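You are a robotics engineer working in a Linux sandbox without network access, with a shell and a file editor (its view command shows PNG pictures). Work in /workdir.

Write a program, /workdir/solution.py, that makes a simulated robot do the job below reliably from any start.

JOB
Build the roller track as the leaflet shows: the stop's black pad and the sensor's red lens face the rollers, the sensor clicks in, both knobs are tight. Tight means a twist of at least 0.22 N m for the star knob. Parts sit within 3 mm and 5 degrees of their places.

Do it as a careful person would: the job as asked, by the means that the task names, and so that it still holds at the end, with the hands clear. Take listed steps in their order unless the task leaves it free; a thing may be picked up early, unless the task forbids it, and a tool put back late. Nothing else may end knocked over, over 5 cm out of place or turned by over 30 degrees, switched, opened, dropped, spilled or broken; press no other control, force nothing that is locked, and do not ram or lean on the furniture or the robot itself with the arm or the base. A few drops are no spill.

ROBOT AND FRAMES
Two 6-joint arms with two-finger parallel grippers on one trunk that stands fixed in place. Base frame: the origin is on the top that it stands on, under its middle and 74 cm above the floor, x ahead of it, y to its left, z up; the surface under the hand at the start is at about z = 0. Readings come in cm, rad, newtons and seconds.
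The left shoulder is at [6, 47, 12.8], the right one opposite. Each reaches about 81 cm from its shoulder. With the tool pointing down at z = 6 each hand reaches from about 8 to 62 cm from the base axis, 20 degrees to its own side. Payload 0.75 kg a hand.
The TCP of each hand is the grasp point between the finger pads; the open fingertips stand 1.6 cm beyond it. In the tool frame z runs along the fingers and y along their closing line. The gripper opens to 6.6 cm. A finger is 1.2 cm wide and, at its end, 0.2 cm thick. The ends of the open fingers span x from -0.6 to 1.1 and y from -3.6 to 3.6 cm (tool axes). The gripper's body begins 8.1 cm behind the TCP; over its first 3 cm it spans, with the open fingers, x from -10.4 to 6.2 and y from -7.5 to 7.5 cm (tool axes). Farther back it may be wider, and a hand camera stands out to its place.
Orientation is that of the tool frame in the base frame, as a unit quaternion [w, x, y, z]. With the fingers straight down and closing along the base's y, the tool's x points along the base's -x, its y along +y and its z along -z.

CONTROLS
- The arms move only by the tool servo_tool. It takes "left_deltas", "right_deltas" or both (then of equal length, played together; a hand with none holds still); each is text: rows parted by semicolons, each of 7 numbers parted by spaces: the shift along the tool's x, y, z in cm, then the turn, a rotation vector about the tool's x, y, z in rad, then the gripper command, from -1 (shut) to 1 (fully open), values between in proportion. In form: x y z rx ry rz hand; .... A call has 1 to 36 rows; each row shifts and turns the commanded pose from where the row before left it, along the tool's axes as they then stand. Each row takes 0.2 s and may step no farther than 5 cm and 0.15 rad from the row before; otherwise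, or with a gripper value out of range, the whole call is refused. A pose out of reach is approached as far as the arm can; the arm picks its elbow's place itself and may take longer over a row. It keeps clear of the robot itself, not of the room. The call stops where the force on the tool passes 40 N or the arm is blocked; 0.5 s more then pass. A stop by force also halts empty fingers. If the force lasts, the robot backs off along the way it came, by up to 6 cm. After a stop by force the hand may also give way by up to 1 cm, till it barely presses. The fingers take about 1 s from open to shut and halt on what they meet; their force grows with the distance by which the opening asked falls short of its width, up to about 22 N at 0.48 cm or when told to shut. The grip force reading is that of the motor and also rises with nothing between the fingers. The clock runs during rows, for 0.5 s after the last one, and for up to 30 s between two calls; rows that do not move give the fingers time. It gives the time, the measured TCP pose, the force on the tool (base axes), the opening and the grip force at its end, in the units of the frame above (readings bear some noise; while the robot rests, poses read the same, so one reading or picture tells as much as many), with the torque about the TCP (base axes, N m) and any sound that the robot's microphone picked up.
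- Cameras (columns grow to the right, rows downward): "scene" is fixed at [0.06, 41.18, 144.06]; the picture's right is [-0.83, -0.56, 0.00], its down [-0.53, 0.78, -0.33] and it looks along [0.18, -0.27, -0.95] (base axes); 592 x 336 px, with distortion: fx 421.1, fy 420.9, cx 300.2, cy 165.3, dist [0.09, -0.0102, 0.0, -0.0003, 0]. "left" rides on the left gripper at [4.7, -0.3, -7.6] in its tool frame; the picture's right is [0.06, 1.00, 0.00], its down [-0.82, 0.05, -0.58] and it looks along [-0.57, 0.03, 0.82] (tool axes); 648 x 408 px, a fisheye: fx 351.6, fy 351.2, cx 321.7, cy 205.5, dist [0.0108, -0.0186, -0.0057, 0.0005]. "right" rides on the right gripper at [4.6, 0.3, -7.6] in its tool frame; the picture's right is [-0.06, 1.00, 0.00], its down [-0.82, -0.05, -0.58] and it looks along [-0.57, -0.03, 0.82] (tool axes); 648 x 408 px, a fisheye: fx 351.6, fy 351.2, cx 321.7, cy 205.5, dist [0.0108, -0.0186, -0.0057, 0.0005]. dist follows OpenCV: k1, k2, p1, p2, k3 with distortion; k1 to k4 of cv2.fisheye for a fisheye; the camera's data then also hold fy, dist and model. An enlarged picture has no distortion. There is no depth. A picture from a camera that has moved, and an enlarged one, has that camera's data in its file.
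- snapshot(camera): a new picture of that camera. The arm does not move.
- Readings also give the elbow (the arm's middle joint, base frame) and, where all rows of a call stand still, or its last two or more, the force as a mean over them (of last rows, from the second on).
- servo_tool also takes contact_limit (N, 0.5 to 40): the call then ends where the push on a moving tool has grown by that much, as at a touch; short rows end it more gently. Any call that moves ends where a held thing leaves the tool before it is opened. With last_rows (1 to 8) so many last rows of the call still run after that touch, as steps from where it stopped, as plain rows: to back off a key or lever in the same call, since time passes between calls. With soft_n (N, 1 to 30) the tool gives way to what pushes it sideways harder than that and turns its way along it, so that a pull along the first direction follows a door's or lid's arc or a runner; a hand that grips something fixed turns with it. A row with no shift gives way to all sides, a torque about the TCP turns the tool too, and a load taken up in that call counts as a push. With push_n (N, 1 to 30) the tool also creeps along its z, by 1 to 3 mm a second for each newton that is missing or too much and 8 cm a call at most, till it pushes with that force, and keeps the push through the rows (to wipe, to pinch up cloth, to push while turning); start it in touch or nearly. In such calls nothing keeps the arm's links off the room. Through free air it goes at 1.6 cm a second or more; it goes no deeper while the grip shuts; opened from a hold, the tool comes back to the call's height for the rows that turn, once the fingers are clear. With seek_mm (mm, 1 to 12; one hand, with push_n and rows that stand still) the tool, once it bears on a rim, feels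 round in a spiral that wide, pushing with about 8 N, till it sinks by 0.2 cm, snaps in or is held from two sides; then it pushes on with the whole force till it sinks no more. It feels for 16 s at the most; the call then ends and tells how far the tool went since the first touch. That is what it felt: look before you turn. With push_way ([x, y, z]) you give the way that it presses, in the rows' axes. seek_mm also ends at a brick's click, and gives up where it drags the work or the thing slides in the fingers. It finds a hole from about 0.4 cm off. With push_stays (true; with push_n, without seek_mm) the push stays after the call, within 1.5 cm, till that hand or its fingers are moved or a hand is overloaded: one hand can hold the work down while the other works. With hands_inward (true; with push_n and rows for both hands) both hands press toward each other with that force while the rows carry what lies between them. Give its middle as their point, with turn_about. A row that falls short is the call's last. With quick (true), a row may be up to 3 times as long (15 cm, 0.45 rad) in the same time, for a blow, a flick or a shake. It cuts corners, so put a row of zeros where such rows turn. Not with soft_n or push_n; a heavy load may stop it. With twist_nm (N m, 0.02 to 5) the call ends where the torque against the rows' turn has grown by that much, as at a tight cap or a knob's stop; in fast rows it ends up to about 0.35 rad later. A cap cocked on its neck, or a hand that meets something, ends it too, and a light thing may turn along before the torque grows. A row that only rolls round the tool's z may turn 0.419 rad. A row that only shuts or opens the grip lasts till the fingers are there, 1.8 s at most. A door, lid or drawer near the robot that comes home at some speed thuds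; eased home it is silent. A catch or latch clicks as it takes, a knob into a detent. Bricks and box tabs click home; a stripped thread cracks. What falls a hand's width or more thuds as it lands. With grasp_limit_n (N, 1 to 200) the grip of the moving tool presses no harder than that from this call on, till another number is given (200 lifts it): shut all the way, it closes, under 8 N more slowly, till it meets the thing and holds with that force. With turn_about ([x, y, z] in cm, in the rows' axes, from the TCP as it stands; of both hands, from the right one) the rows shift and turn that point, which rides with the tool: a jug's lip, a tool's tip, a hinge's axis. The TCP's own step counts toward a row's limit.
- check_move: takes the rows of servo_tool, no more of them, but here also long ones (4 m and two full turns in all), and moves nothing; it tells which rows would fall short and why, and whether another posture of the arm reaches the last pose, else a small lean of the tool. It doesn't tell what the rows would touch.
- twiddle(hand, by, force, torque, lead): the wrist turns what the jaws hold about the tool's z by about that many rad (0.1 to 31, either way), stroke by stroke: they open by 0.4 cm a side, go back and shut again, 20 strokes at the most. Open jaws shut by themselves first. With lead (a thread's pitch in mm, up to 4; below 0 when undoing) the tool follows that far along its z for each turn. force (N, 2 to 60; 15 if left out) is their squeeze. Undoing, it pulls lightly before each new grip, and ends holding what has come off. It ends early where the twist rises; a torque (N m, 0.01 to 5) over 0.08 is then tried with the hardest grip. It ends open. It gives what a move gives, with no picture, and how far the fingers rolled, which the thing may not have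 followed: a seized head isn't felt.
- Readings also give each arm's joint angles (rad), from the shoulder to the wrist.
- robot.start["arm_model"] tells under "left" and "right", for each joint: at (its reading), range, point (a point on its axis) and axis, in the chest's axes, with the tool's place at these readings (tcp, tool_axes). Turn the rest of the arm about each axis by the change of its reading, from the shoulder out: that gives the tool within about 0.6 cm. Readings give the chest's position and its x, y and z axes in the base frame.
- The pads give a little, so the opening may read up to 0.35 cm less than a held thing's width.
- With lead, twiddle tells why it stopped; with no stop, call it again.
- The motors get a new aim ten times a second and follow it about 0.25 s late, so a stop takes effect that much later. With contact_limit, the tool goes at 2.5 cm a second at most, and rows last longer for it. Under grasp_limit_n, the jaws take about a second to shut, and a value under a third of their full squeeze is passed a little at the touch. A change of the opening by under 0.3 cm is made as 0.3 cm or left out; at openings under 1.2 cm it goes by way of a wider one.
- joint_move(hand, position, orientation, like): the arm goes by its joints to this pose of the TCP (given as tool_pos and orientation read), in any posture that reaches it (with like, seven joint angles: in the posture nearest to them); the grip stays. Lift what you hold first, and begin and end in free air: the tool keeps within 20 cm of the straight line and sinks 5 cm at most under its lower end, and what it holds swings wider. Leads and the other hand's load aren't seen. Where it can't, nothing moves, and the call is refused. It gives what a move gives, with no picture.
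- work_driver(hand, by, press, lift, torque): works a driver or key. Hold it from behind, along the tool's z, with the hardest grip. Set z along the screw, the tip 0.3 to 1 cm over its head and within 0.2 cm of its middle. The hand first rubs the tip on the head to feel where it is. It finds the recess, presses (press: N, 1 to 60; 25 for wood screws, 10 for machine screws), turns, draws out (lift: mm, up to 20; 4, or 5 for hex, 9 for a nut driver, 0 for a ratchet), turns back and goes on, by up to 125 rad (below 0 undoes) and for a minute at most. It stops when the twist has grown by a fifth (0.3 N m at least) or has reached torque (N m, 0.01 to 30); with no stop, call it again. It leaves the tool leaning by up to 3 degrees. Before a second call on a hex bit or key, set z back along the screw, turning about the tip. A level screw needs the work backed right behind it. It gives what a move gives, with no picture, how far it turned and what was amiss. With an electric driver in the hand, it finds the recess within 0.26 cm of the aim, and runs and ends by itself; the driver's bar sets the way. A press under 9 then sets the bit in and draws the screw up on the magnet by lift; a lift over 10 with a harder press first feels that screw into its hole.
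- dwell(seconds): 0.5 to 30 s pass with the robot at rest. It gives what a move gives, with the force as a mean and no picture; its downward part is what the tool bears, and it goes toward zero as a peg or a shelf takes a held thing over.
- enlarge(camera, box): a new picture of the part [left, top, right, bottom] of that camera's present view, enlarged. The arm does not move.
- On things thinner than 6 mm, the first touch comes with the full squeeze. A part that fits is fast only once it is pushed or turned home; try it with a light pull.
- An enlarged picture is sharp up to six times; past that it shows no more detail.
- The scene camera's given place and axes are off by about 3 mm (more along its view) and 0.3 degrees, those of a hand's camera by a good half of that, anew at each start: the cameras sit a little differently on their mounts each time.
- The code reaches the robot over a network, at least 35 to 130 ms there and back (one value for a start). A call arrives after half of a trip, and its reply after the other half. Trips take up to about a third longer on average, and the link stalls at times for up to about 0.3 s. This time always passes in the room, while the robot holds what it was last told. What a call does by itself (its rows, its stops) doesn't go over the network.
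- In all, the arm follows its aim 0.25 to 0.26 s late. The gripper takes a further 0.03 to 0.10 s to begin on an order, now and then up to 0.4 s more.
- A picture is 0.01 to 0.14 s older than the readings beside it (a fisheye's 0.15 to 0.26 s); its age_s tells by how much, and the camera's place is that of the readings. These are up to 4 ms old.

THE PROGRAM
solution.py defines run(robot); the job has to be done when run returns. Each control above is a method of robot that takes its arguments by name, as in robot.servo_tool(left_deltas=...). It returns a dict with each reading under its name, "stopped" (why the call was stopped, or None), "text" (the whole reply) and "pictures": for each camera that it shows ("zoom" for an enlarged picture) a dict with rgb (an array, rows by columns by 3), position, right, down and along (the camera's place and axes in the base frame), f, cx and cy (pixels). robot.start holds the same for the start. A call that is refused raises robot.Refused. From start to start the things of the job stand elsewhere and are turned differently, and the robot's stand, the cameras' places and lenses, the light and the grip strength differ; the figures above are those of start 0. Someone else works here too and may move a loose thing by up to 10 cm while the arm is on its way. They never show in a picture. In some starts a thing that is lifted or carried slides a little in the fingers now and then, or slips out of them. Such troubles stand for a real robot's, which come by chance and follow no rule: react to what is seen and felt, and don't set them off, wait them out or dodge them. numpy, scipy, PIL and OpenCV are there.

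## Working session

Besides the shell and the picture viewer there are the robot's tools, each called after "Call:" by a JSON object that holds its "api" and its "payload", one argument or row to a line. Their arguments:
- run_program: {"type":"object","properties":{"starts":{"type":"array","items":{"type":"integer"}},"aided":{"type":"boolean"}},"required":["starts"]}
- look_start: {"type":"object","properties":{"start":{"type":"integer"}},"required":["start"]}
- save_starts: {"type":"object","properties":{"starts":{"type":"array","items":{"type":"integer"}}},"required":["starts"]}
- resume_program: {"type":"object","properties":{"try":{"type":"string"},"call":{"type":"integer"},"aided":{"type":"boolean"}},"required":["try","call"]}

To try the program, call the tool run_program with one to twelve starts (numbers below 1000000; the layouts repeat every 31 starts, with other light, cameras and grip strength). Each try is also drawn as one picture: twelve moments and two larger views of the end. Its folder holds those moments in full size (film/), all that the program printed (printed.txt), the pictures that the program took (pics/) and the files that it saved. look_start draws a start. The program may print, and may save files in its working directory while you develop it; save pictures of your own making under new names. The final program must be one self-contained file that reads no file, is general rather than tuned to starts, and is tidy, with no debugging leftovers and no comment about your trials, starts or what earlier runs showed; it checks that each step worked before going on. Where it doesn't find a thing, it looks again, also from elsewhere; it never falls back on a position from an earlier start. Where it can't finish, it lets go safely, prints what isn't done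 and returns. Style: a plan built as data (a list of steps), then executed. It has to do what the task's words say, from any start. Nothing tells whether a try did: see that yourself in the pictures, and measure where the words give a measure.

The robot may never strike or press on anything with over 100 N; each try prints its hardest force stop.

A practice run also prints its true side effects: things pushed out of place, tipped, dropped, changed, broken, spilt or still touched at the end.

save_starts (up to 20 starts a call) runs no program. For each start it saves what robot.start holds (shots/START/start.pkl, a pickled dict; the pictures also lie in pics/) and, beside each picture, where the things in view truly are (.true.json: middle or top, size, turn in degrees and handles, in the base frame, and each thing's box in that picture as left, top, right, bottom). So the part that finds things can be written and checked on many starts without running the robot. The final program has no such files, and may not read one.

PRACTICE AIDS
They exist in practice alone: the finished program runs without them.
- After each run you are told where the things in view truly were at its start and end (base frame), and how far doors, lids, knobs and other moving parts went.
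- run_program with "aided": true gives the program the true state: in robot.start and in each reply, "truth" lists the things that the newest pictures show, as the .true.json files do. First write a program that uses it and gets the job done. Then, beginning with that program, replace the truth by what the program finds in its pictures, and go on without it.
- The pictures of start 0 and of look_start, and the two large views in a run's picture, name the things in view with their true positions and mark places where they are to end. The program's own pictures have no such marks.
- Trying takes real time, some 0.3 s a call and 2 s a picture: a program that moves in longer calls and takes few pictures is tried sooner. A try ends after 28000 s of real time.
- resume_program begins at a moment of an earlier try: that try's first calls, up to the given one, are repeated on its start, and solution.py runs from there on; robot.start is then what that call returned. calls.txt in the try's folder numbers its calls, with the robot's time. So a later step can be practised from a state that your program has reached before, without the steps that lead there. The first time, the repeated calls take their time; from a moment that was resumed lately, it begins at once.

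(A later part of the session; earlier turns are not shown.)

```bash
cd /workdir && cat src/e_arm.py src/g_planner.py
```

```text
# --------------------------------------------------------------------------------------
# The arms
# --------------------------------------------------------------------------------------

SIDES = {"left": 1, "right": -1}
LOWEST = np.array([-1.2, -0.6, 0.3, -2.0, 0.3, -2.9])       # the joints' range that is used
HIGHEST = np.array([1.75, 1.19, 2.75, 2.0, 2.12, 2.9])
STRETCH = 60.25                                             # from the shoulder to the wrist, at most
BEND = np.r_[np.full(3, 0.06), np.full(3, 0.12 * DEG)]      # what the joints' offsets leave unexplained
STIFFNESS = 100.0 * np.array([80, 330, 200, 33, 100, 8])    # of the joints, in N cm for each rad
DOWN = np.diag([-1.0, 1.0, -1.0])


def shoulder(side):
    return np.array([6, 47 * side, 12.8])


def links(side, q):
    """The poses of the upper arm, the forearm and the tool."""
    upper = pose(shoulder(side), rot_z(-side * q[0]) @ rot_y(q[1]))
    fore = upper @ pose((6, 0, 30), rot_y(q[2]))
    return upper, fore, fore @ pose((0, 0, 30), rot_z(-side * q[3]) @ rot_y(q[4]) @ rot_z(-side * q[5])) @ pose((0, 0, 20))


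def forward(side, q):
    return links(side, q)[2]


def jacobian(side, q):
    T = forward(side, q)
    return np.array([difference(T, forward(side, q + d)) * 1e4 for d in np.eye(6) * 1e-4]).T


def wrist(side, T):
    """Where the wrist is, seen from the shoulder, for one or many poses of the tool."""
    return T[..., :3, 3] - 20 * T[..., :3, 2] - shoulder(side)


def joints(side, T):
    """The joint angles for one or many poses of the tool; out of reach, the elbow is straight."""
    w, upper, kink = wrist(side, T), np.hypot(6, 30), np.arctan2(6, 30)
    bend = np.arccos(np.clip(((w ** 2).sum(-1) - upper ** 2 - 900) / (60 * upper), -1, 1))
    swing = np.arctan2(w[..., 1], w[..., 0])
    lean = (np.arctan2(np.hypot(w[..., 0], w[..., 1]), w[..., 2])
            - np.arctan2(30 * np.sin(bend), upper + 30 * np.cos(bend)) - kink)
    (s, c), (sp, cp) = ((np.sin(a), np.cos(a)) for a in (swing, lean + bend + kink))
    M = np.stack([c * cp, s * cp, -sp, -s, c, 0 * c, c * sp, s * sp, cp], -1).reshape(T.shape[:-2] + (3, 3)) @ T[..., :3, :3]
    return np.stack([-side * swing, lean, bend + kink, -side * np.arctan2(M[..., 1, 2], M[..., 0, 2]),
                     np.arccos(np.clip(M[..., 2, 2], -1, 1)), -side * np.arctan2(M[..., 2, 1], -M[..., 2, 0])], -1)


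def text(rows):
    return ";".join(" ".join(f"{value:.5f}" for value in row) for row in rows)


class Arm:
    """An arm with its hand and camera. Poses and joint angles are true ones unless called read."""

    found = True

    def __init__(self, name, belief, call, start):
        self.name, self.side, self.belief, self.call = name, SIDES[name], belief, call
        self.offsets, self.bend = np.zeros(6), np.zeros(6)
        self.offset_span = belief.add(self, "offsets", np.array([1.8, 0.9, 0.9, 3.2, 3.2, 3.2]) * DEG)
        self.bend_span = belief.add(self, "bend", BEND)
        # A joint comes to rest short of its command by its sag, and by its friction in the way it moved.
        self.sag = np.array([0.04, -0.57, 0.2, 0.07, -0.15, -0.22]) * DEG
        self.friction = np.array([0.3, 0.83, 0.25, 0.17, 0.15, 0.37]) * DEG
        self.read, self.held, self.opening = None, None, WIDE
        self.update(start)
        self.aim, self.aim_known = self.read, False
        self.camera = Camera(belief, name, start["pictures"][name], self)

    def update(self, reply):
        """Takes in new readings."""
        q = np.delete(reply[self.name + "_joint angles"], 2)
        miss = np.array(reply[self.name + "_tool_pos"]) - forward(self.side, q)[:3, 3]
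        q += np.linalg.pinv(forward(self.side, q)[:3, :3] @ jacobian(self.side, q)[:3], 0.05) @ miss
        if self.read is not None:
            keep = np.exp(-np.linalg.norm(q - self.read) / 1.5)
            self.belief.fade(self.bend_span, keep, np.diag((1 - keep ** 2) * BEND ** 2))
            self.bend = self.bend * keep
        self.read, self.gap = q, reply[self.name + "_finger_gap"]
        self.force, self.torque = (np.array(reply[self.name + key]) for key in ("_wrist_force", "_ft_torque"))

    def hold(self, thing, place, spread):
        thing.put(place, spread, self)
        self.held = thing

    # What follows from the readings

    @property
    def q(self):
        return self.read + self.offsets

    @property
    def pose(self):
        return forward(self.side, self.q) @ nudge(self.bend)

    def slopes(self):
        return jacobian(self.side, self.q) @ self.belief.rows(self.offset_span) + self.belief.rows(self.bend_span)

    def joints(self, tools):
        return joints(self.side, tools @ inverse(nudge(self.bend)))

    def bodies(self):
        upper, fore, tool = links(self.side, self.q)
        return ([(LINK, upper), (LINK, upper @ pose((5, 0, 0))), (LINK, fore), (HAND, tool)]
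                + [(shape, tool @ T) for shape, T in fingers(self.gap)])

    def balls(self, tools):
        """The middles of balls that cover the elbow and the forearm, for many poses of the tool."""
        q = self.joints(tools)
        out = np.c_[np.cos(q[:, 0]), -self.side * np.sin(q[:, 0]), np.zeros(len(q))]
        s, c = np.sin(q[:, 1:2]), np.cos(q[:, 1:2])
        back, elbow = ((29 * s + x * c) * out + (29 * c - x * s) * UP for x in (0, 6))
        forearm = [elbow + share * (wrist(self.side, tools) - elbow) for share in (0, 0.2, 0.4, 0.6, 0.8)]
        return shoulder(self.side) + np.stack([back] + forearm, 1)

    def strain(self, tools):
        """How awkward poses of the tool are; infinite where the arm does not get there."""
        q, stretch = self.joints(tools), np.linalg.norm(wrist(self.side, tools), axis=-1)
        read, tilt = q - self.offsets, np.arccos(np.clip(-tools[..., 2, 2], -1, 1))
        cost = ((tilt / 0.35) ** 2 + (np.maximum(stretch - 56.5, 0) / 2) ** 2 + (q[..., 3] / 0.7) ** 2
                + (np.maximum(np.abs(read[..., 5]) - 2.2, 0) / 0.4) ** 2 + (np.maximum(read[..., 4] - 1.9, 0) / 0.15) ** 2
                + (np.minimum(q[..., 1], 0) / 0.2) ** 2 + (np.minimum(read[..., 4] - 0.7, 0) / 0.15) ** 2)
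        return np.where((read > LOWEST).all(-1) & (read < HIGHEST).all(-1) & (stretch < STRETCH), cost, np.inf)

    def within_reach(self, tool, stretch=STRETCH - 0.2):
        """The pose, drawn level toward the shoulder as far as the arm needs it."""
        w = wrist(self.side, tool)
        excess = np.hypot(*w[:2]) - np.sqrt(max(stretch ** 2 - w[2] ** 2, 100))
        return shifted(tool, -max(excess, 0) * unit(w * [1, 1, 0]))

    # Moving

    def servo(self, rows, **options):
        reply = self.call("servo_tool", **{self.name + "_deltas": text(rows)}, **options)
        reply["cut short"] = reply["stopped"] or "out of reach" in reply["text"] and "out of reach"
        if reply["cut short"] or "push_n" in options:
            # After a stop, or a motion that the robot steered by itself, the command can only be guessed.
            self.aim, self.aim_known = self.read + self.sag, False
        return reply

    def command(self, aims, **options):
        """Commands the read joint angles, one row for each set."""
        tools = [forward(self.side, q) for q in [self.aim] + aims]
        reply = self.servo([np.r_[difference(A, B), self.grip] for A, B in zip(tools, tools[1:])], **options)
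        if not reply["cut short"]:
            self.aim = aims[-1]
        return reply

    def feel_for_hole(self, force, width):
        """Pushes straight down and feels round in a spiral so many mm wide."""
        way = (-self.pose[2, :3]).round(4).tolist()
        self.servo([np.r_[np.zeros(6), self.grip]] * 2, push_n=force, push_way=way, seek_mm=width)

    def bear_down(self, force):
        """Adds about so much to the fingertips' push, allowing for the joints' give so that it goes straight down."""
        push = -force * self.pose[2, :3]
        give = jacobian(self.side, self.read).T @ np.r_[push, np.cross((0, 0, TIP), push)] / STIFFNESS
        return self.command([self.aim + share * give for share in (0.5, 1, 1)])

    def take_aim(self):
        """Gives the arm its present pose as a command, so that what it aims at is known again."""
        tool = forward(self.side, self.read)
        self.aim, self.aim_known = self.read, True
        with contextlib.suppress(Setback):
            self.call("joint_move", hand=self.name, position=tool[:3, 3].tolist(), like=np.insert(self.read, 2, 0).tolist(),
                      orientation=np.roll(Rotation.from_matrix(tool[:3, :3]).as_quat(), 1).tolist())

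    @property
    def grip(self):
        return 2 * self.opening / WIDE - 1

    def set_opening(self, opening):
        if opening != self.opening:
            self.opening = opening
            self.servo([np.r_[np.zeros(6), self.grip]] * 2)

    def follow(self, path, free=True, **options):
        """Moves through joint angles, with the commands ahead of them by each joint's lag.

        In free air, what the joints then lack refines their lags, and a stop is a setback.
        """
        slack, last, way, run, aims = self.aim - self.read, self.read, np.zeros(6), np.zeros(6), []
        for q in np.array(path) - self.offsets:
            step = q - last
            run, way = np.where(step * way > 0, run, 0) + np.abs(step), np.where(step != 0, np.sign(step), way)
            slack = slack + np.minimum(np.abs(step) / (0.04 * DEG), 1) * (self.sag + way * self.friction - slack)
            aims.append(q + slack)
            last = q
        reply = self.command(aims, **options)
        DEV.moved(self, last, way, run, free, reply)  #D
        if self.held and self.gap < 0.5:
            raise Setback(f"the {self.held.kind.name} has slipped out")
        if free and reply["cut short"]:
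            raise Setback(f"the {self.name} arm was stopped: {reply['cut short']}")
        if free and self.aim_known:
            lack = np.clip(last - self.read, -0.6 * DEG, 0.6 * DEG) * (run > 0.1 * DEG)
            self.sag = self.sag + 0.45 * lack
            self.friction = np.maximum(self.friction + 0.12 * way * lack, 0)
        return reply

    def leg(self, start, goal):
        """Joint angles from one pose to another: along a straight line if that is short, else by the joints."""
        way, a, b = difference(start, goal), self.joints(start), self.joints(goal)
        shares = np.linspace(0, 1, int(np.abs((b - a) * (40, 40, 30, 15, 15, 10)).max()) + 5)
        if np.linalg.norm(way[:3]) < 20 and np.abs(b - a)[3:].max() < 0.6:
            return self.joints(np.array([start @ nudge(way * share) for share in shares]))
        return a + np.outer(shares, b - a)

    def swing(self, legs):
        """Moves along the legs, gently off and on in each."""
        path = []
        for leg in legs:
            tools = [forward(self.side, q) for q in leg]
            steps = np.array([difference(A, B) for A, B in zip(tools, tools[1:])]).reshape(-1, 2, 3)
            gone = np.r_[0, np.cumsum((np.linalg.norm(steps, axis=2) / (3.2, 0.11)).max(axis=1) + 1e-6)]
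            pieces = int(1.5 * gone[-1] / 32) + 1
            for k in range(pieces):
                marks = gone[-1] * (k + eased(int(1.5 * gone[-1] / pieces) + 3)) / pieces
                if len(path) + len(marks) > 36:
                    self.follow(path)
                    path = []
                path += list(np.array([np.interp(marks, gone, angles) for angles in leg.T]).T)
        self.follow(path)

    def line(self, tool, step=0.8, free=True):
        """Moves straight, by about `step` a row."""
        start = self.pose
        way = difference(start, tool)
        count = min(int(max(np.linalg.norm(way[:3]) / step, np.linalg.norm(way[3:]) / 0.04)) + 2, 36)
        return self.follow([self.joints(start @ nudge(way * share)) for share in eased(count)], free)

    def roll(self, angle, step=0.14, **options):
        """Turns the hand about its axis, and returns how far it got; whatever push there is stays."""
        start, angles = self.q, np.linspace(0, angle, int(abs(angle) / step) + 2)[1:]
        self.follow(start - np.outer(angles, np.eye(6)[5] * self.side), free=False, **options)
        return self.side * (start - self.q)[5]

    def settle(self, tool, points, tolerance, tries=6):
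        """Corrects the pose till the points, given in the tool's axes, are where they belong."""
        def miss(T):
            return np.linalg.norm((apply(T, points) - apply(tool, points)) * (1, 1, 0.4), axis=1).max()

        choices = np.array(list(itertools.product((0, 1), repeat=6)))[1:]
        for _ in range(tries):
            if miss(self.pose) < tolerance:
                break
            lack = self.joints(tool) - self.q
            targets = self.q + choices * lack
            merits = [miss(forward(self.side, q) @ nudge(self.bend)) for q in targets] + 0.012 * choices.sum(1)
            target = targets[merits.argmin()]
            self.follow(list(np.linspace(self.q, target, int(np.abs(target - self.q).sum() / 0.08) + 2)[1:]) + [target])
        DEV.log("settled %.2f" % miss(self.pose))  #D


def eased(count):
    shares = np.arange(1, count + 1) / count
    return shares ** 2 * (3 - 2 * shares)


# --------------------------------------------------------------------------------------
# Choosing the hand, the grasp, and where to set a part down if it has to be taken anew
# --------------------------------------------------------------------------------------

SLACK = 1.5         # how much wider than a part the fingers open around it
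REGRASP = 9.0       # the cost of setting a part down and taking it again


class Transfer:
    """One carry of a part: by which arm, in which grasp, from what opening, and to which pose (None for its seat)."""

    def __init__(self, arm, grasp, slack, spot):
        self.arm, self.grasp, self.opening, self.spot = arm, grasp, min(grasp.width + slack, WIDE), spot


def free_places(bodies, apart):
    """Points on the bench, so far apart, that have room around them."""
    places, chosen = box(np.arange(11, 62, 1.0), np.arange(-48, 49, 1.0), (0.6,)), []
    room = distance(places, bodies)
    while room.max() > 3.2:
        chosen.append(places[room.argmax()] * (1, 1, 0))
        room[np.linalg.norm(places - chosen[-1], axis=1) < apart] = 0
    return chosen


def free_spots(cell, thing):
    """Poses in which the thing could rest on the bench, and a cost for how cramped each is."""
    kind, others = thing.kind, cell.obstacles([thing])[1:] + [(BENCH_FRONT, pose())]
    chosen = free_places(others, 4 if kind.shape.radius < 5 else 2)
    yaws = (0,) if kind is KNOB else range(0, 360, 20 if kind is SENSOR else 15)
    turned = np.array([flat(0, 0, yaw * DEG) @ rest for yaw in yaws for rest in kind.rests[:kind.steady]])
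    spots = np.array([shifted(turned, place) for place in chosen]).reshape(-1, 4, 4)
    room = distance(apply(spots, kind.skin[:16 if kind.shape.radius < 5 else 50]), others, 5).min(axis=1)
    return spots[room > 1.5], 6 / room[room > 1.5]


def plan_transfer(cell, thing, seat):
    """The first carry of the cheapest chain of carries that brings the thing to its seat, if there is one."""
    kind, holder = thing.kind, thing.base if thing.base in cell.arms else None
    goals = np.array([cell.frame.pose @ seat.pose @ twin for twin in kind.twins])
    options = [(arm, grasp) for arm in cell.arms for grasp in kind.grasps]
    if holder:
        options.append((holder, Grasp(inverse(thing.local), holder.gap, 0)))

    def cheapest(spots, cramped, most, slack=SLACK, least=0.08):
        places = np.concatenate([[thing.pose], goals, spots])
        is_goal = (np.arange(len(places)) > 0) & (np.arange(len(places)) <= len(goals))
        lifts = np.where(is_goal, seat.way[0][2, 3] + 0.2, 2.5)[:, None] * UP
        costs = np.array([np.maximum(*(arm.strain(shifted(places @ grasp.pose, by)) for by in (0, lifts))) + grasp.cost
                          for arm, grasp in options]).T
        for k, (arm, grasp) in enumerate(options):
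            costs[is_goal, k] += np.where(-(goals @ grasp.pose)[:, 2, 2] < np.cos(seat.lean), np.inf, 0)
            costs[0, k] += 5 * sum(a is arm and np.abs(g.pose - grasp.pose)[:3, :3].max() < 0.45 for a, g in thing.failed)
        if holder:
            costs[0] = np.inf
            costs[0, -1] = 0
        stay = np.r_[np.inf, np.full(len(goals), np.inf), REGRASP + cramped]
        unchecked = np.isfinite(costs)
        unchecked[0] &= not holder
        while True:
            values = [np.where(is_goal, 0, np.inf)]
            onward = [(costs + values[0][:, None]).min(axis=0)]
            for _ in range(2 if len(spots) else 0):
                values.append(np.where(is_goal, 0, stay + (costs + onward[-1]).min(axis=1)))
                onward.append((costs + values[-1][:, None]).min(axis=0))
            if not (costs[0] + onward[-1]).min() < most:
                return None
            chain, at = [], 0
            while not is_goal[at]:
                k = (costs[at] + onward.pop()).argmin()
                chain += [(at, k), ((costs[:, k] + values.pop()).argmin(), k)]
                at = chain[-1][0]
            for k in {k for at, k in chain if unchecked[at, k]}:
                (arm, grasp), index = options[k], np.flatnonzero(unchecked[:, k])
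                for back in (0, 2.5):
                    tools = places[index] @ grasp.pose @ pose((0, 0, -back))
                    room = cell.clearance(arm, tools, grasp.width + slack, [thing], loaded=False, far=6.5)
                    clear = room > np.where(index == 0, least, 0.08)
                    costs[index[~clear], k], index = np.inf, index[clear]
                unchecked[:, k] = False
            if all(np.isfinite(costs[link]) for link in chain):
                at, k = chain[1]
                DEV.log("plan", kind.name, [(options[k][0].name, int(k), "%.0f" % costs[at, k], places[at][:2, 3].round().tolist()) for at, k in chain])  #D
                return Transfer(*options[k], slack, None if is_goal[at] else places[at])

    transfer = cheapest(np.zeros((0, 4, 4)), np.zeros(0), REGRASP)
    spots = transfer or free_spots(cell, thing)
    # Where the part lies cramped, the fingers open less and may brush its neighbours.
    return transfer or cheapest(*spots, np.inf) or cheapest(*spots, np.inf, 0.6, 0) or cheapest(*spots, np.inf, 0.6, -0.3)


def way_down(cell, arm):
    """A pose of the tool, leaning as it does now, that has what it holds just over a free part of the bench."""
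    thing, others = arm.held, cell.obstacles()[1:] + [(BENCH_FRONT, pose())]
    points = np.vstack([apply(thing.local, thing.kind.shape.corners), hand_balls(arm.gap + SLACK)[0]])
    level = shifted(arm.pose, -thing.centre)
    level = raised(level, 0.15 - apply(level, points)[:, 2].min())
    tools = np.array([flat(*place[:2], yaw * DEG) @ level for place in free_places(others, 3) for yaw in range(0, 360, 30)])
    room = distance(apply(tools @ thing.local, thing.kind.skin[:30]), others, 5).min(axis=1)
    costs = np.where(room > 1, arm.strain(tools) + 20 / np.maximum(room, 1), np.inf)
    for k in np.argsort(costs)[:min(np.isfinite(costs).sum(), 300)]:
        if cell.clearance(arm, [raised(tools[k], 1.2)], arm.gap + SLACK)[0] > 0.08:
            return tools[k]
    raise Setback(f"there is no place to set down the {thing.kind.name}")
```

```bash
cd /workdir && cat src/f_cell.py
```

```text
# --------------------------------------------------------------------------------------
# The work cell: looking, finding things, and getting about
# --------------------------------------------------------------------------------------

KIT = [FRAME, CRADLE, CRADLE, *[BRAKE] * 2, *[STEEL] * 4, LEAFLET, BENCH, GUIDE, GUIDE, STOP, SENSOR, KNOB, KNOB]
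ANYWHERE = (6, -72), (76, 72)
STRETCHES = {FRAME: ((10, -28), (52, 28)), LEAFLET: ((50, -30), (85, 30)), BENCH: ((62, -95), (100, -50))}
SHAKE = np.diag(np.r_[np.full(3, 0.02), np.full(3, 0.04 * DEG)] ** 2)      # of a camera, from picture to picture
SIGHT = rot_y(-22 * DEG) @ UP       # a line of sight of the hand's camera that the fingers leave free

Sighting = collections.namedtuple("Sighting", "score shown match belief")


class Cell:
    def __init__(self, robot):
        self.robot, self.belief, self.resting = robot, Belief(), True
        self.arms = [Arm(name, self.belief, self.call, robot.start) for name in SIDES]
        self.scene = Camera(self.belief, "scene", robot.start["pictures"]["scene"])
        self.things = [Thing(self.belief, kind) for kind in KIT]
        self.frame, self.sounds = self.things[0], ""

    def call(self, name, **arguments):
        try:
            reply = getattr(self.robot, name)(**arguments)
        except self.robot.Refused as refusal:
            raise Setback(f"{name} was refused: {refusal}") from refusal
        DEV.called(self, name, arguments, reply)  #D
        if "left_tool_pos" in reply:
            self.resting = name == "dwell"
            self.sounds += "".join(line for line in reply["text"].splitlines() if line.startswith("heard"))
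            for arm in self.arms:
                arm.update(reply)
        return reply

    def other(self, arm):
        return self.arms[1 - self.arms.index(arm)]

    def standing(self, without=()):
        """The things that have been found and are not in a hand."""
        return [t for t in self.things if t.found and t.base not in self.arms and t not in without]

    def missing(self):
        return [t for t in self.things if t.local is None]

    def obstacles(self, without=()):
        return [(TOP, pose()), (TRUNK, pose())] + [t.body for t in self.standing(without)]

    # Looking

    def picture(self, camera, around=None):
        """A new view from the camera; given points in the room, the part around them, enlarged."""
        if not self.resting:
            self.call("dwell", seconds=0.5)
        if around is None:
            return View(self.call("snapshot", camera=camera.name)["pictures"][camera.name], camera)
        size, pixels = camera.lens.size, camera.lens.project(around)
        half = np.clip(np.ptp(pixels, axis=0) / 2 + 12, size / 12, size / 2)
        middle = np.clip((pixels.max(0) + pixels.min(0)) / 2, half, size - half)
        corners = [int(value) for value in np.r_[middle - half, middle + half]]
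        return View(self.call("enlarge", camera=camera.name, box=corners)["pictures"]["zoom"], camera)

    def all_round(self, arm, thing):
        """Views of a thing that is near a hand: from that hand, from above and from the other hand."""
        around = np.vstack([self.outline([thing]), thing.centre + box((-4, 4), (-4, 4), (-2,))])
        return [self.picture(arm.camera), self.picture(self.scene, around), self.picture(self.other(arm).camera, around)]

    def blockers(self, camera, without=(), own_fingers=True):
        """All that may hide something from the camera."""
        bodies = [t.body for t in self.things if t.found and t not in without and t.kind is not BENCH]
        bodies += [(TRUNK, pose())] + [body for arm in self.arms if arm is not camera.base for body in arm.bodies()]
        return bodies + [(shape, camera.pose @ T) for shape, T in camera.riders if own_fingers]

    def in_sight(self, view, points, without=()):
        return view.shows(points) & ~hidden(points, view.camera.pose[:3, 3], self.blockers(view.camera, without))

    def fit(self, view, things):
        camera = view.camera
        slopes = np.vstack([node.slopes() for node in [camera] + things])
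        spread = slopes @ self.belief.covariance @ slopes.T
        spread[:6, :6] += SHAKE
        others = self.blockers(camera, things, own_fingers=False)
        return Fit(view, camera.pose, [t.body for t in things], spread, others, camera.riders), slopes

    def learn(self, views, things, guesses=3):
        """Corrects the belief by one view after another, leaving out the things that do not fit in each."""
        score, shown, met = 0, [], []
        for view in views:
            fit, slopes = self.fit(view, things)
            score += fit.solve(guesses).score
            shown, met = shown + [fit.shown], met + [fit.shown * fit.match]
            DEV.fitted(self, view.camera, things, fit, "w" * (guesses > 3))  #D
            seen = [t for t, match, length in zip(things, fit.match, fit.shown) if length > 5 and match >= 0.5]
            if 0 < len(seen) < (fit.shown > 5).sum():
                fit, slopes = self.fit(view, seen)
                fit.solve(8)
            if seen:
                self.belief.absorb(fit, slopes)
        return Sighting(score, np.sum(shown, axis=0), np.sum(met, axis=0) / np.sum(shown, axis=0), self.belief.save())

    def measure(self, views, things, strays=()):
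        """Learns from the things that the views show. Returns those, and those that are clearly gone.

        `strays` pairs things with how far they may have been moved; that is believed only where it
        fits all the views together clearly better.
        """
        before, best = self.belief.save(), self.learn(views, things)
        for thing, spread in strays:
            k = things.index(thing)
            for order in [views, views[::-1]][:len(views)]:
                if best.match[k] < 0.8 and best.shown[k] > 20:
                    self.belief.restore(before)
                    thing.loosen(spread)
                    wide = self.learn(order, things, 8)
                    DEV.log("stray?", thing.kind.name, "%.2f -> %.2f, %.1f -> %.1f" % (best.match[k], wide.match[k], best.score, wide.score))  #D
                    if wide.match[k] > max(best.match[k] + 0.08, 0.65) and wide.score > best.score + 10 + 0.02 * best.shown.sum():
                        DEV.log("STRAY", thing.kind.name, "%.2f -> %.2f, %.1f -> %.1f" % (best.match[k], wide.match[k], best.score, wide.score))  #D
                        best = wide
        self.belief.restore(best.belief)
        return ([t for t, match, shown in zip(things, best.match, best.shown) if shown > 5 and match >= 0.5],
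                [t for t, match, shown in zip(things, best.match, best.shown) if shown > 40 and match < 0.3])

    def sort_out(self, view, thing):
        """Settles which way round a thing lies, and returns the fit of that way."""
        fits = []
        for mix_up in [pose()] + thing.kind.mix_ups:
            fit, _ = self.fit(view, [thing])
            fit.start[1], fit.root = fit.start[1] @ mix_up, block_diag(np.eye(6), adjoint(inverse(mix_up))) @ fit.root
            fits.append((fit.solve(), mix_up))
        fit, mix_up = max(fits, key=lambda pair: pair[0].score)
        if len(fits) > 1: DEV.log("sort", thing.kind.name, ["%.1f/%.2f" % (f.score, f.match[0]) for f, _ in fits])  #D
        thing.turn(mix_up)
        return fit

    def track(self):
        """The frame, and those of the parts on it whose edges tell well where it is."""
        return [self.frame] + [t for t in self.things if t.fitted and t.kind in (STOP, GUIDE)]

    def outline(self, things):
        return np.vstack([apply(t.pose, t.kind.skin) for t in things])

    # Finding

    def bench_colour(self, view):
        points = box(range(8, 70, 3), range(-60, 61, 3), (0,))
        points = points[self.in_sight(view, points)]
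        return np.median(view.colours(view.project(points)), axis=0) if len(points) else np.full(3, 100.0)

    def roller_sort(self, view, roller):
        """Tells by its brightness which sort a roller is; None if too little of it shows."""
        core = apply(roller.pose, roller.kind.core)
        core = core[self.in_sight(view, core, [roller])]
        if len(core) < 10:
            return None
        shade = (np.median(view.colours(view.project(core))[:, 1]) + 10) / (self.bench_colour(view)[1] + 10)
        DEV.log("shade %.2f" % shade)  #D
        return STEEL if shade > 0.62 else BRAKE

    def candidates(self, view, kind, stretch, tumbled):
        """Yields places where a thing of the kind may be: a base, a pose on it, and the doubt about that."""
        if kind in ROLLERS:
            for cradle, bed in itertools.product([t for t in self.standing() if t.kind is CRADLE], CRADLE_BEDS):
                yield cradle, bed, np.r_[0.08, 0.3, 0.03, 0.003, 0, 0.008]
            if not tumbled:
                return
        rests = [raised(rest, height) for rest in kind.rests for height in (0, 1.5, 3, 4.5)] if tumbled else kind.rests[:1]
        sweep = Sweep(view, *(stretch or STRETCHES.get(kind, ANYWHERE)), self.blockers(view.camera))
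        for merit, place in sweep.best(kind, [flat(0, 0, yaw * DEG) @ rest for rest in rests for yaw in kind.yaws], 4):
            DEV.log("sweep", view.camera.name, kind.name, "%.2f" % merit, place[:3, 3])  #D
            if merit > (0.2 if not kind.tint else 0.4 if tumbled else 0.5):
                spread = on_bench(0.8, min(40 / kind.shape.radius, 12))
                yield None, place, spread + np.r_[0, 0, 0.8, 6 * DEG, 6 * DEG, 0] * tumbled

    def seek(self, view, things, stretch=None, eager=False):
        """Looks in a view for things whose places are unknown, and makes sure of each in an enlarged picture.

        An eager look asks for less, and allows for parts that have fallen.
        """
        zoom = None
        for kind in dict.fromkeys(t.kind for t in things):
            wanted = [t for t in things if t.kind is kind and not t.found]
            for base, place, spread in self.candidates(view, kind, stretch, eager and bool(kind.grasps)) if wanted else ():
                thing, others = wanted[0], self.obstacles()
                thing.put(place, spread, base)
                if kind.tint:
                    outline = self.outline([base or thing])
                    shown = self.in_sight(view, outline, [base, thing] + [t for t in self.things if base and t.base is base])
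                    if (distance(apply(thing.pose, kind.core), others).min() < -0.5 * eager or shown.mean() < 0.55 - 0.2 * eager
                            or kind in ROLLERS and self.roller_sort(view, thing) is not kind):
                        thing.lose()
                        continue
                    if not (zoom and zoom.shows(outline, 12).all()):
                        zoom = self.picture(view.camera, outline)
                fit = self.sort_out(zoom if kind.tint else view, thing)
                if (fit.match[0] > 0.72 - 0.1 * eager and fit.shown[0] > 12 and self.measure([fit.view], [thing])[0]
                        and (not kind.tint or distance(apply(thing.pose, kind.core), others).min() > -0.2)):
                    thing.last = thing.centre if eager and kind.grasps else None
                    wanted.remove(thing)
                    if not wanted:
                        break
                else:
                    DEV.fitted(self, view.camera, [thing], fit, "no")  #D
                    thing.lose()

    def vantages(self, targets):
        """Yields the scene camera, then the hands' cameras as they look at one target after another on their sides."""
        for arm in self.arms:
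            self.park(arm)
        yield self.scene
        for x, y in targets:
            for arm in self.arms:
                self.park(self.other(arm))
                self.view_from(arm, np.array([x, y * arm.side, 0]), 44, pitch=-10)
                yield arm.camera
        yield self.scene

    def search(self, things, targets=((32, 31), (50, 32), (52, 8), (32, 48), (30, 5))):
        """Looks from one place after another till the things are found; the second time round it asks for less."""
        for eager in (False, True):
            for camera in self.vantages(targets):
                self.seek(self.picture(camera), things, eager=eager)
                if all(t.found for t in things):
                    return
        DEV.log("NOT FOUND", [t.kind.name for t in things if not t.found])  #D

    # Getting about

    def clearance(self, arm, tools, gap, without=(), loaded=True, far=8.5):
        """How much room the arm, the hand and what it holds have at each of the poses."""
        tools, (points, radii) = np.array(tools), hand_balls(gap)
        if arm.held and loaded:
            points = np.vstack([points, apply(arm.held.local, arm.held.kind.skin)])
        radii = np.r_[radii, np.zeros(len(points) - len(radii)), np.full(6, 6.0)]
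        bodies = self.obstacles(without) + (self.other(arm).bodies() if loaded else [])
        return (distance(np.hstack([apply(tools, points), arm.balls(tools)]), bodies, far) - radii).min(axis=1)

    def travel(self, arm, goal):
        """Takes the hand to a pose by the lowest way that keeps clear of everything."""
        if not np.isfinite(arm.strain(goal)):
            raise Setback(f"the {arm.name} hand cannot get there")
        if not arm.aim_known:
            arm.take_aim()
        routes = []
        for height, stretch in ((0, 0), (8, 59), (12, 59), (16, 58), (20, 56), (12, 53), (24, 52), (24, 45), (30, 50)):
            vias = [arm.within_reach(raised(T, max(height - T[2, 3], 0)), stretch) for T in (arm.pose, goal) if height]
            vias = [forward(arm.side, np.clip(arm.joints(T), LOWEST + arm.offsets, HIGHEST + arm.offsets)) for T in vias]
            stations = [arm.pose] + [T @ nudge(arm.bend) for T in vias] + [goal]
            legs = [arm.leg(a, b) for a, b in zip(stations, stations[1:]) if np.abs(a - b).max() > 1e-3 or b is goal]
            tools = np.array([forward(arm.side, q) for q in np.vstack(legs)]) @ nudge(arm.bend)
            room, tips = self.clearance(arm, tools, arm.opening or arm.gap), apply(tools, box((-8, 8), (0,), (0,)))
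            gone = np.r_[0, np.cumsum(np.linalg.norm(np.diff(tips, axis=0), axis=2).max(axis=1))]
            needed = np.minimum(np.minimum(room[0] + 0.2 * gone, room[-1] + 0.2 * (gone[-1] - gone)) - 0.15, 2)
            least = np.minimum(np.minimum(room[0] + 0.02 * gone, room[-1] + 0.02 * (gone[-1] - gone)) - 0.15, 0.5)
            routes.append(((room - least).min() >= 0, (room - needed).min(), legs))
            if routes[-1][1] >= 0:
                break
        passable, _, legs = max(routes, key=lambda route: route[:2])
        DEV.log("travel", arm.name, goal[:3, 3], "routes", np.array([r[1] for r in routes]), "%.2f %.2f" % (room[0], room[-1]))  #D
        if not passable:
            raise Setback(f"the {arm.name} hand has no clear way")
        arm.swing(legs)

    def hover(self, arm, tool, back=0.0, up=0.0):
        """Takes the hand about so far back from a pose and so far above it. Tells whether there was room."""
        for share in (1, 0.8, 1.3, 0.6, 1.7, 0.4, 0.2):
            goal = arm.within_reach(raised(tool @ pose((0, 0, -back * share)), up * share))
            if np.isfinite(arm.strain(goal)) and self.clearance(arm, [goal], arm.opening or arm.gap)[0] > 0.4:
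                self.travel(arm, goal)
                return True
        return False

    def view_from(self, arm, target, away, yaw=0, pitch=0):
        """Brings the hand's camera about so far from a point, facing it, and tells whether there was room.

        Its yaw counts from straight outward.
        """
        outward = np.arctan2(*(target - shoulder(arm.side))[1::-1])
        choices = np.array(list(itertools.product(range(-120, 121, 20), range(-20, 41, 10), (1, 0.8, 1.25))))
        tools = []
        for aside, tilt, scale in choices:
            R = rot_z(outward + aside * DEG) @ rot_y(-tilt * DEG) @ DOWN
            tools.append(pose(target - R @ (away * scale * SIGHT + arm.camera.local[:3, 3]), R))
        costs = 0.2 * arm.strain(np.array(tools)) + (((choices - (yaw, pitch, 1)) / (40, 15, 0.15)) ** 2).sum(1)
        for k in np.argsort(costs)[:min(np.isfinite(costs).sum(), 60)]:
            if self.clearance(arm, [tools[k]], WIDE)[0] > 2:
                self.travel(arm, tools[k])
                return True
        return False

    def park(self, arm):
        """Takes the hand out of the way, with its camera facing the middle of the bench."""
        place = pose((33, 45 * arm.side, 22), rot_z(-arm.side * 92 * DEG) @ rot_y(-10 * DEG) @ DOWN)
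        if np.abs(arm.joints(place) - arm.q).max() > 0.15:
            self.travel(arm, place)

    def find_frame(self):
        if not self.frame.found:
            self.search([self.frame], ((30, 0), (26, 6), (34, -6)))
        if not self.frame.found:
            raise Setback("the frame is not to be seen")

    def survey(self):
        """Finds the frame, learns the arms' errors by looking at it from several sides, and finds the rest."""
        self.find_frame()
        for arm in self.arms:
            for away, yaw, pitch in ((38, 0, -10), (28, 70, 0), (28, -70, 0), (24, 0, 10)):
                self.view_from(arm, self.frame.centre, away, yaw, pitch)
                view = self.picture(arm.camera)
                if yaw > 0:
                    self.sort_out(view, self.frame)
                self.measure([view], [self.frame])
            self.park(arm)
        self.search(self.missing())

    def miss(self, thing):
        """Notes that a thing is no longer where it was."""
        for lost in [t for t in self.things if t.found and t.base is thing and thing is not self.frame] + [thing]:
            lost.last, lost.turned = lost.centre, 0.0
            lost.lose()

    def look_around(self, thing):
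        """Looks for a thing near where it was last, from one side after another, till two views agree on it."""
        place, sightings = thing.last, 0
        for arm in sorted(self.arms, key=lambda a: np.linalg.norm(shoulder(a.side) - place)):
            self.park(self.other(arm))
            arm.set_opening(0 if arm.held else WIDE)
            for away, yaw, pitch in ((32, 0, -10), (26, 70, 10), (26, -70, 10)):
                if self.view_from(arm, thing.centre if thing.found else place * (1, 1, 0), away, yaw, pitch):
                    view = self.picture(arm.camera)
                    if not thing.found:
                        self.seek(view, [thing], (place[:2] - 18, place[:2] + 18), eager=True)
                        sightings = int(thing.found)
                    elif self.in_sight(view, self.outline([thing]), [thing]).mean() > 0.4:
                        sightings += 1
                        if self.sort_out(view, thing).match[0] < 0.6 or not self.measure([view], [thing])[0]:
                            thing.lose()
                        elif sightings > 1:
                            return

    def look_for_lost(self):
        """Looks for what has got lost, or has been glimpsed only once: first near there, then everywhere."""
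        for thing in [t for t in self.things if t.last is not None]:
            self.look_around(thing)
            if not thing.found:
                self.search([thing])
                if thing.found and thing.last is not None:
                    self.look_around(thing)
            thing.last = None
            for rest in thing.kind.rests if thing.found and not thing.base else ():
                if np.abs(apply(thing.level(rest), thing.kind.skin) - self.outline([thing])).max() < 0.55:
                    thing.put(thing.level(rest), on_bench(0.3, 2))
```

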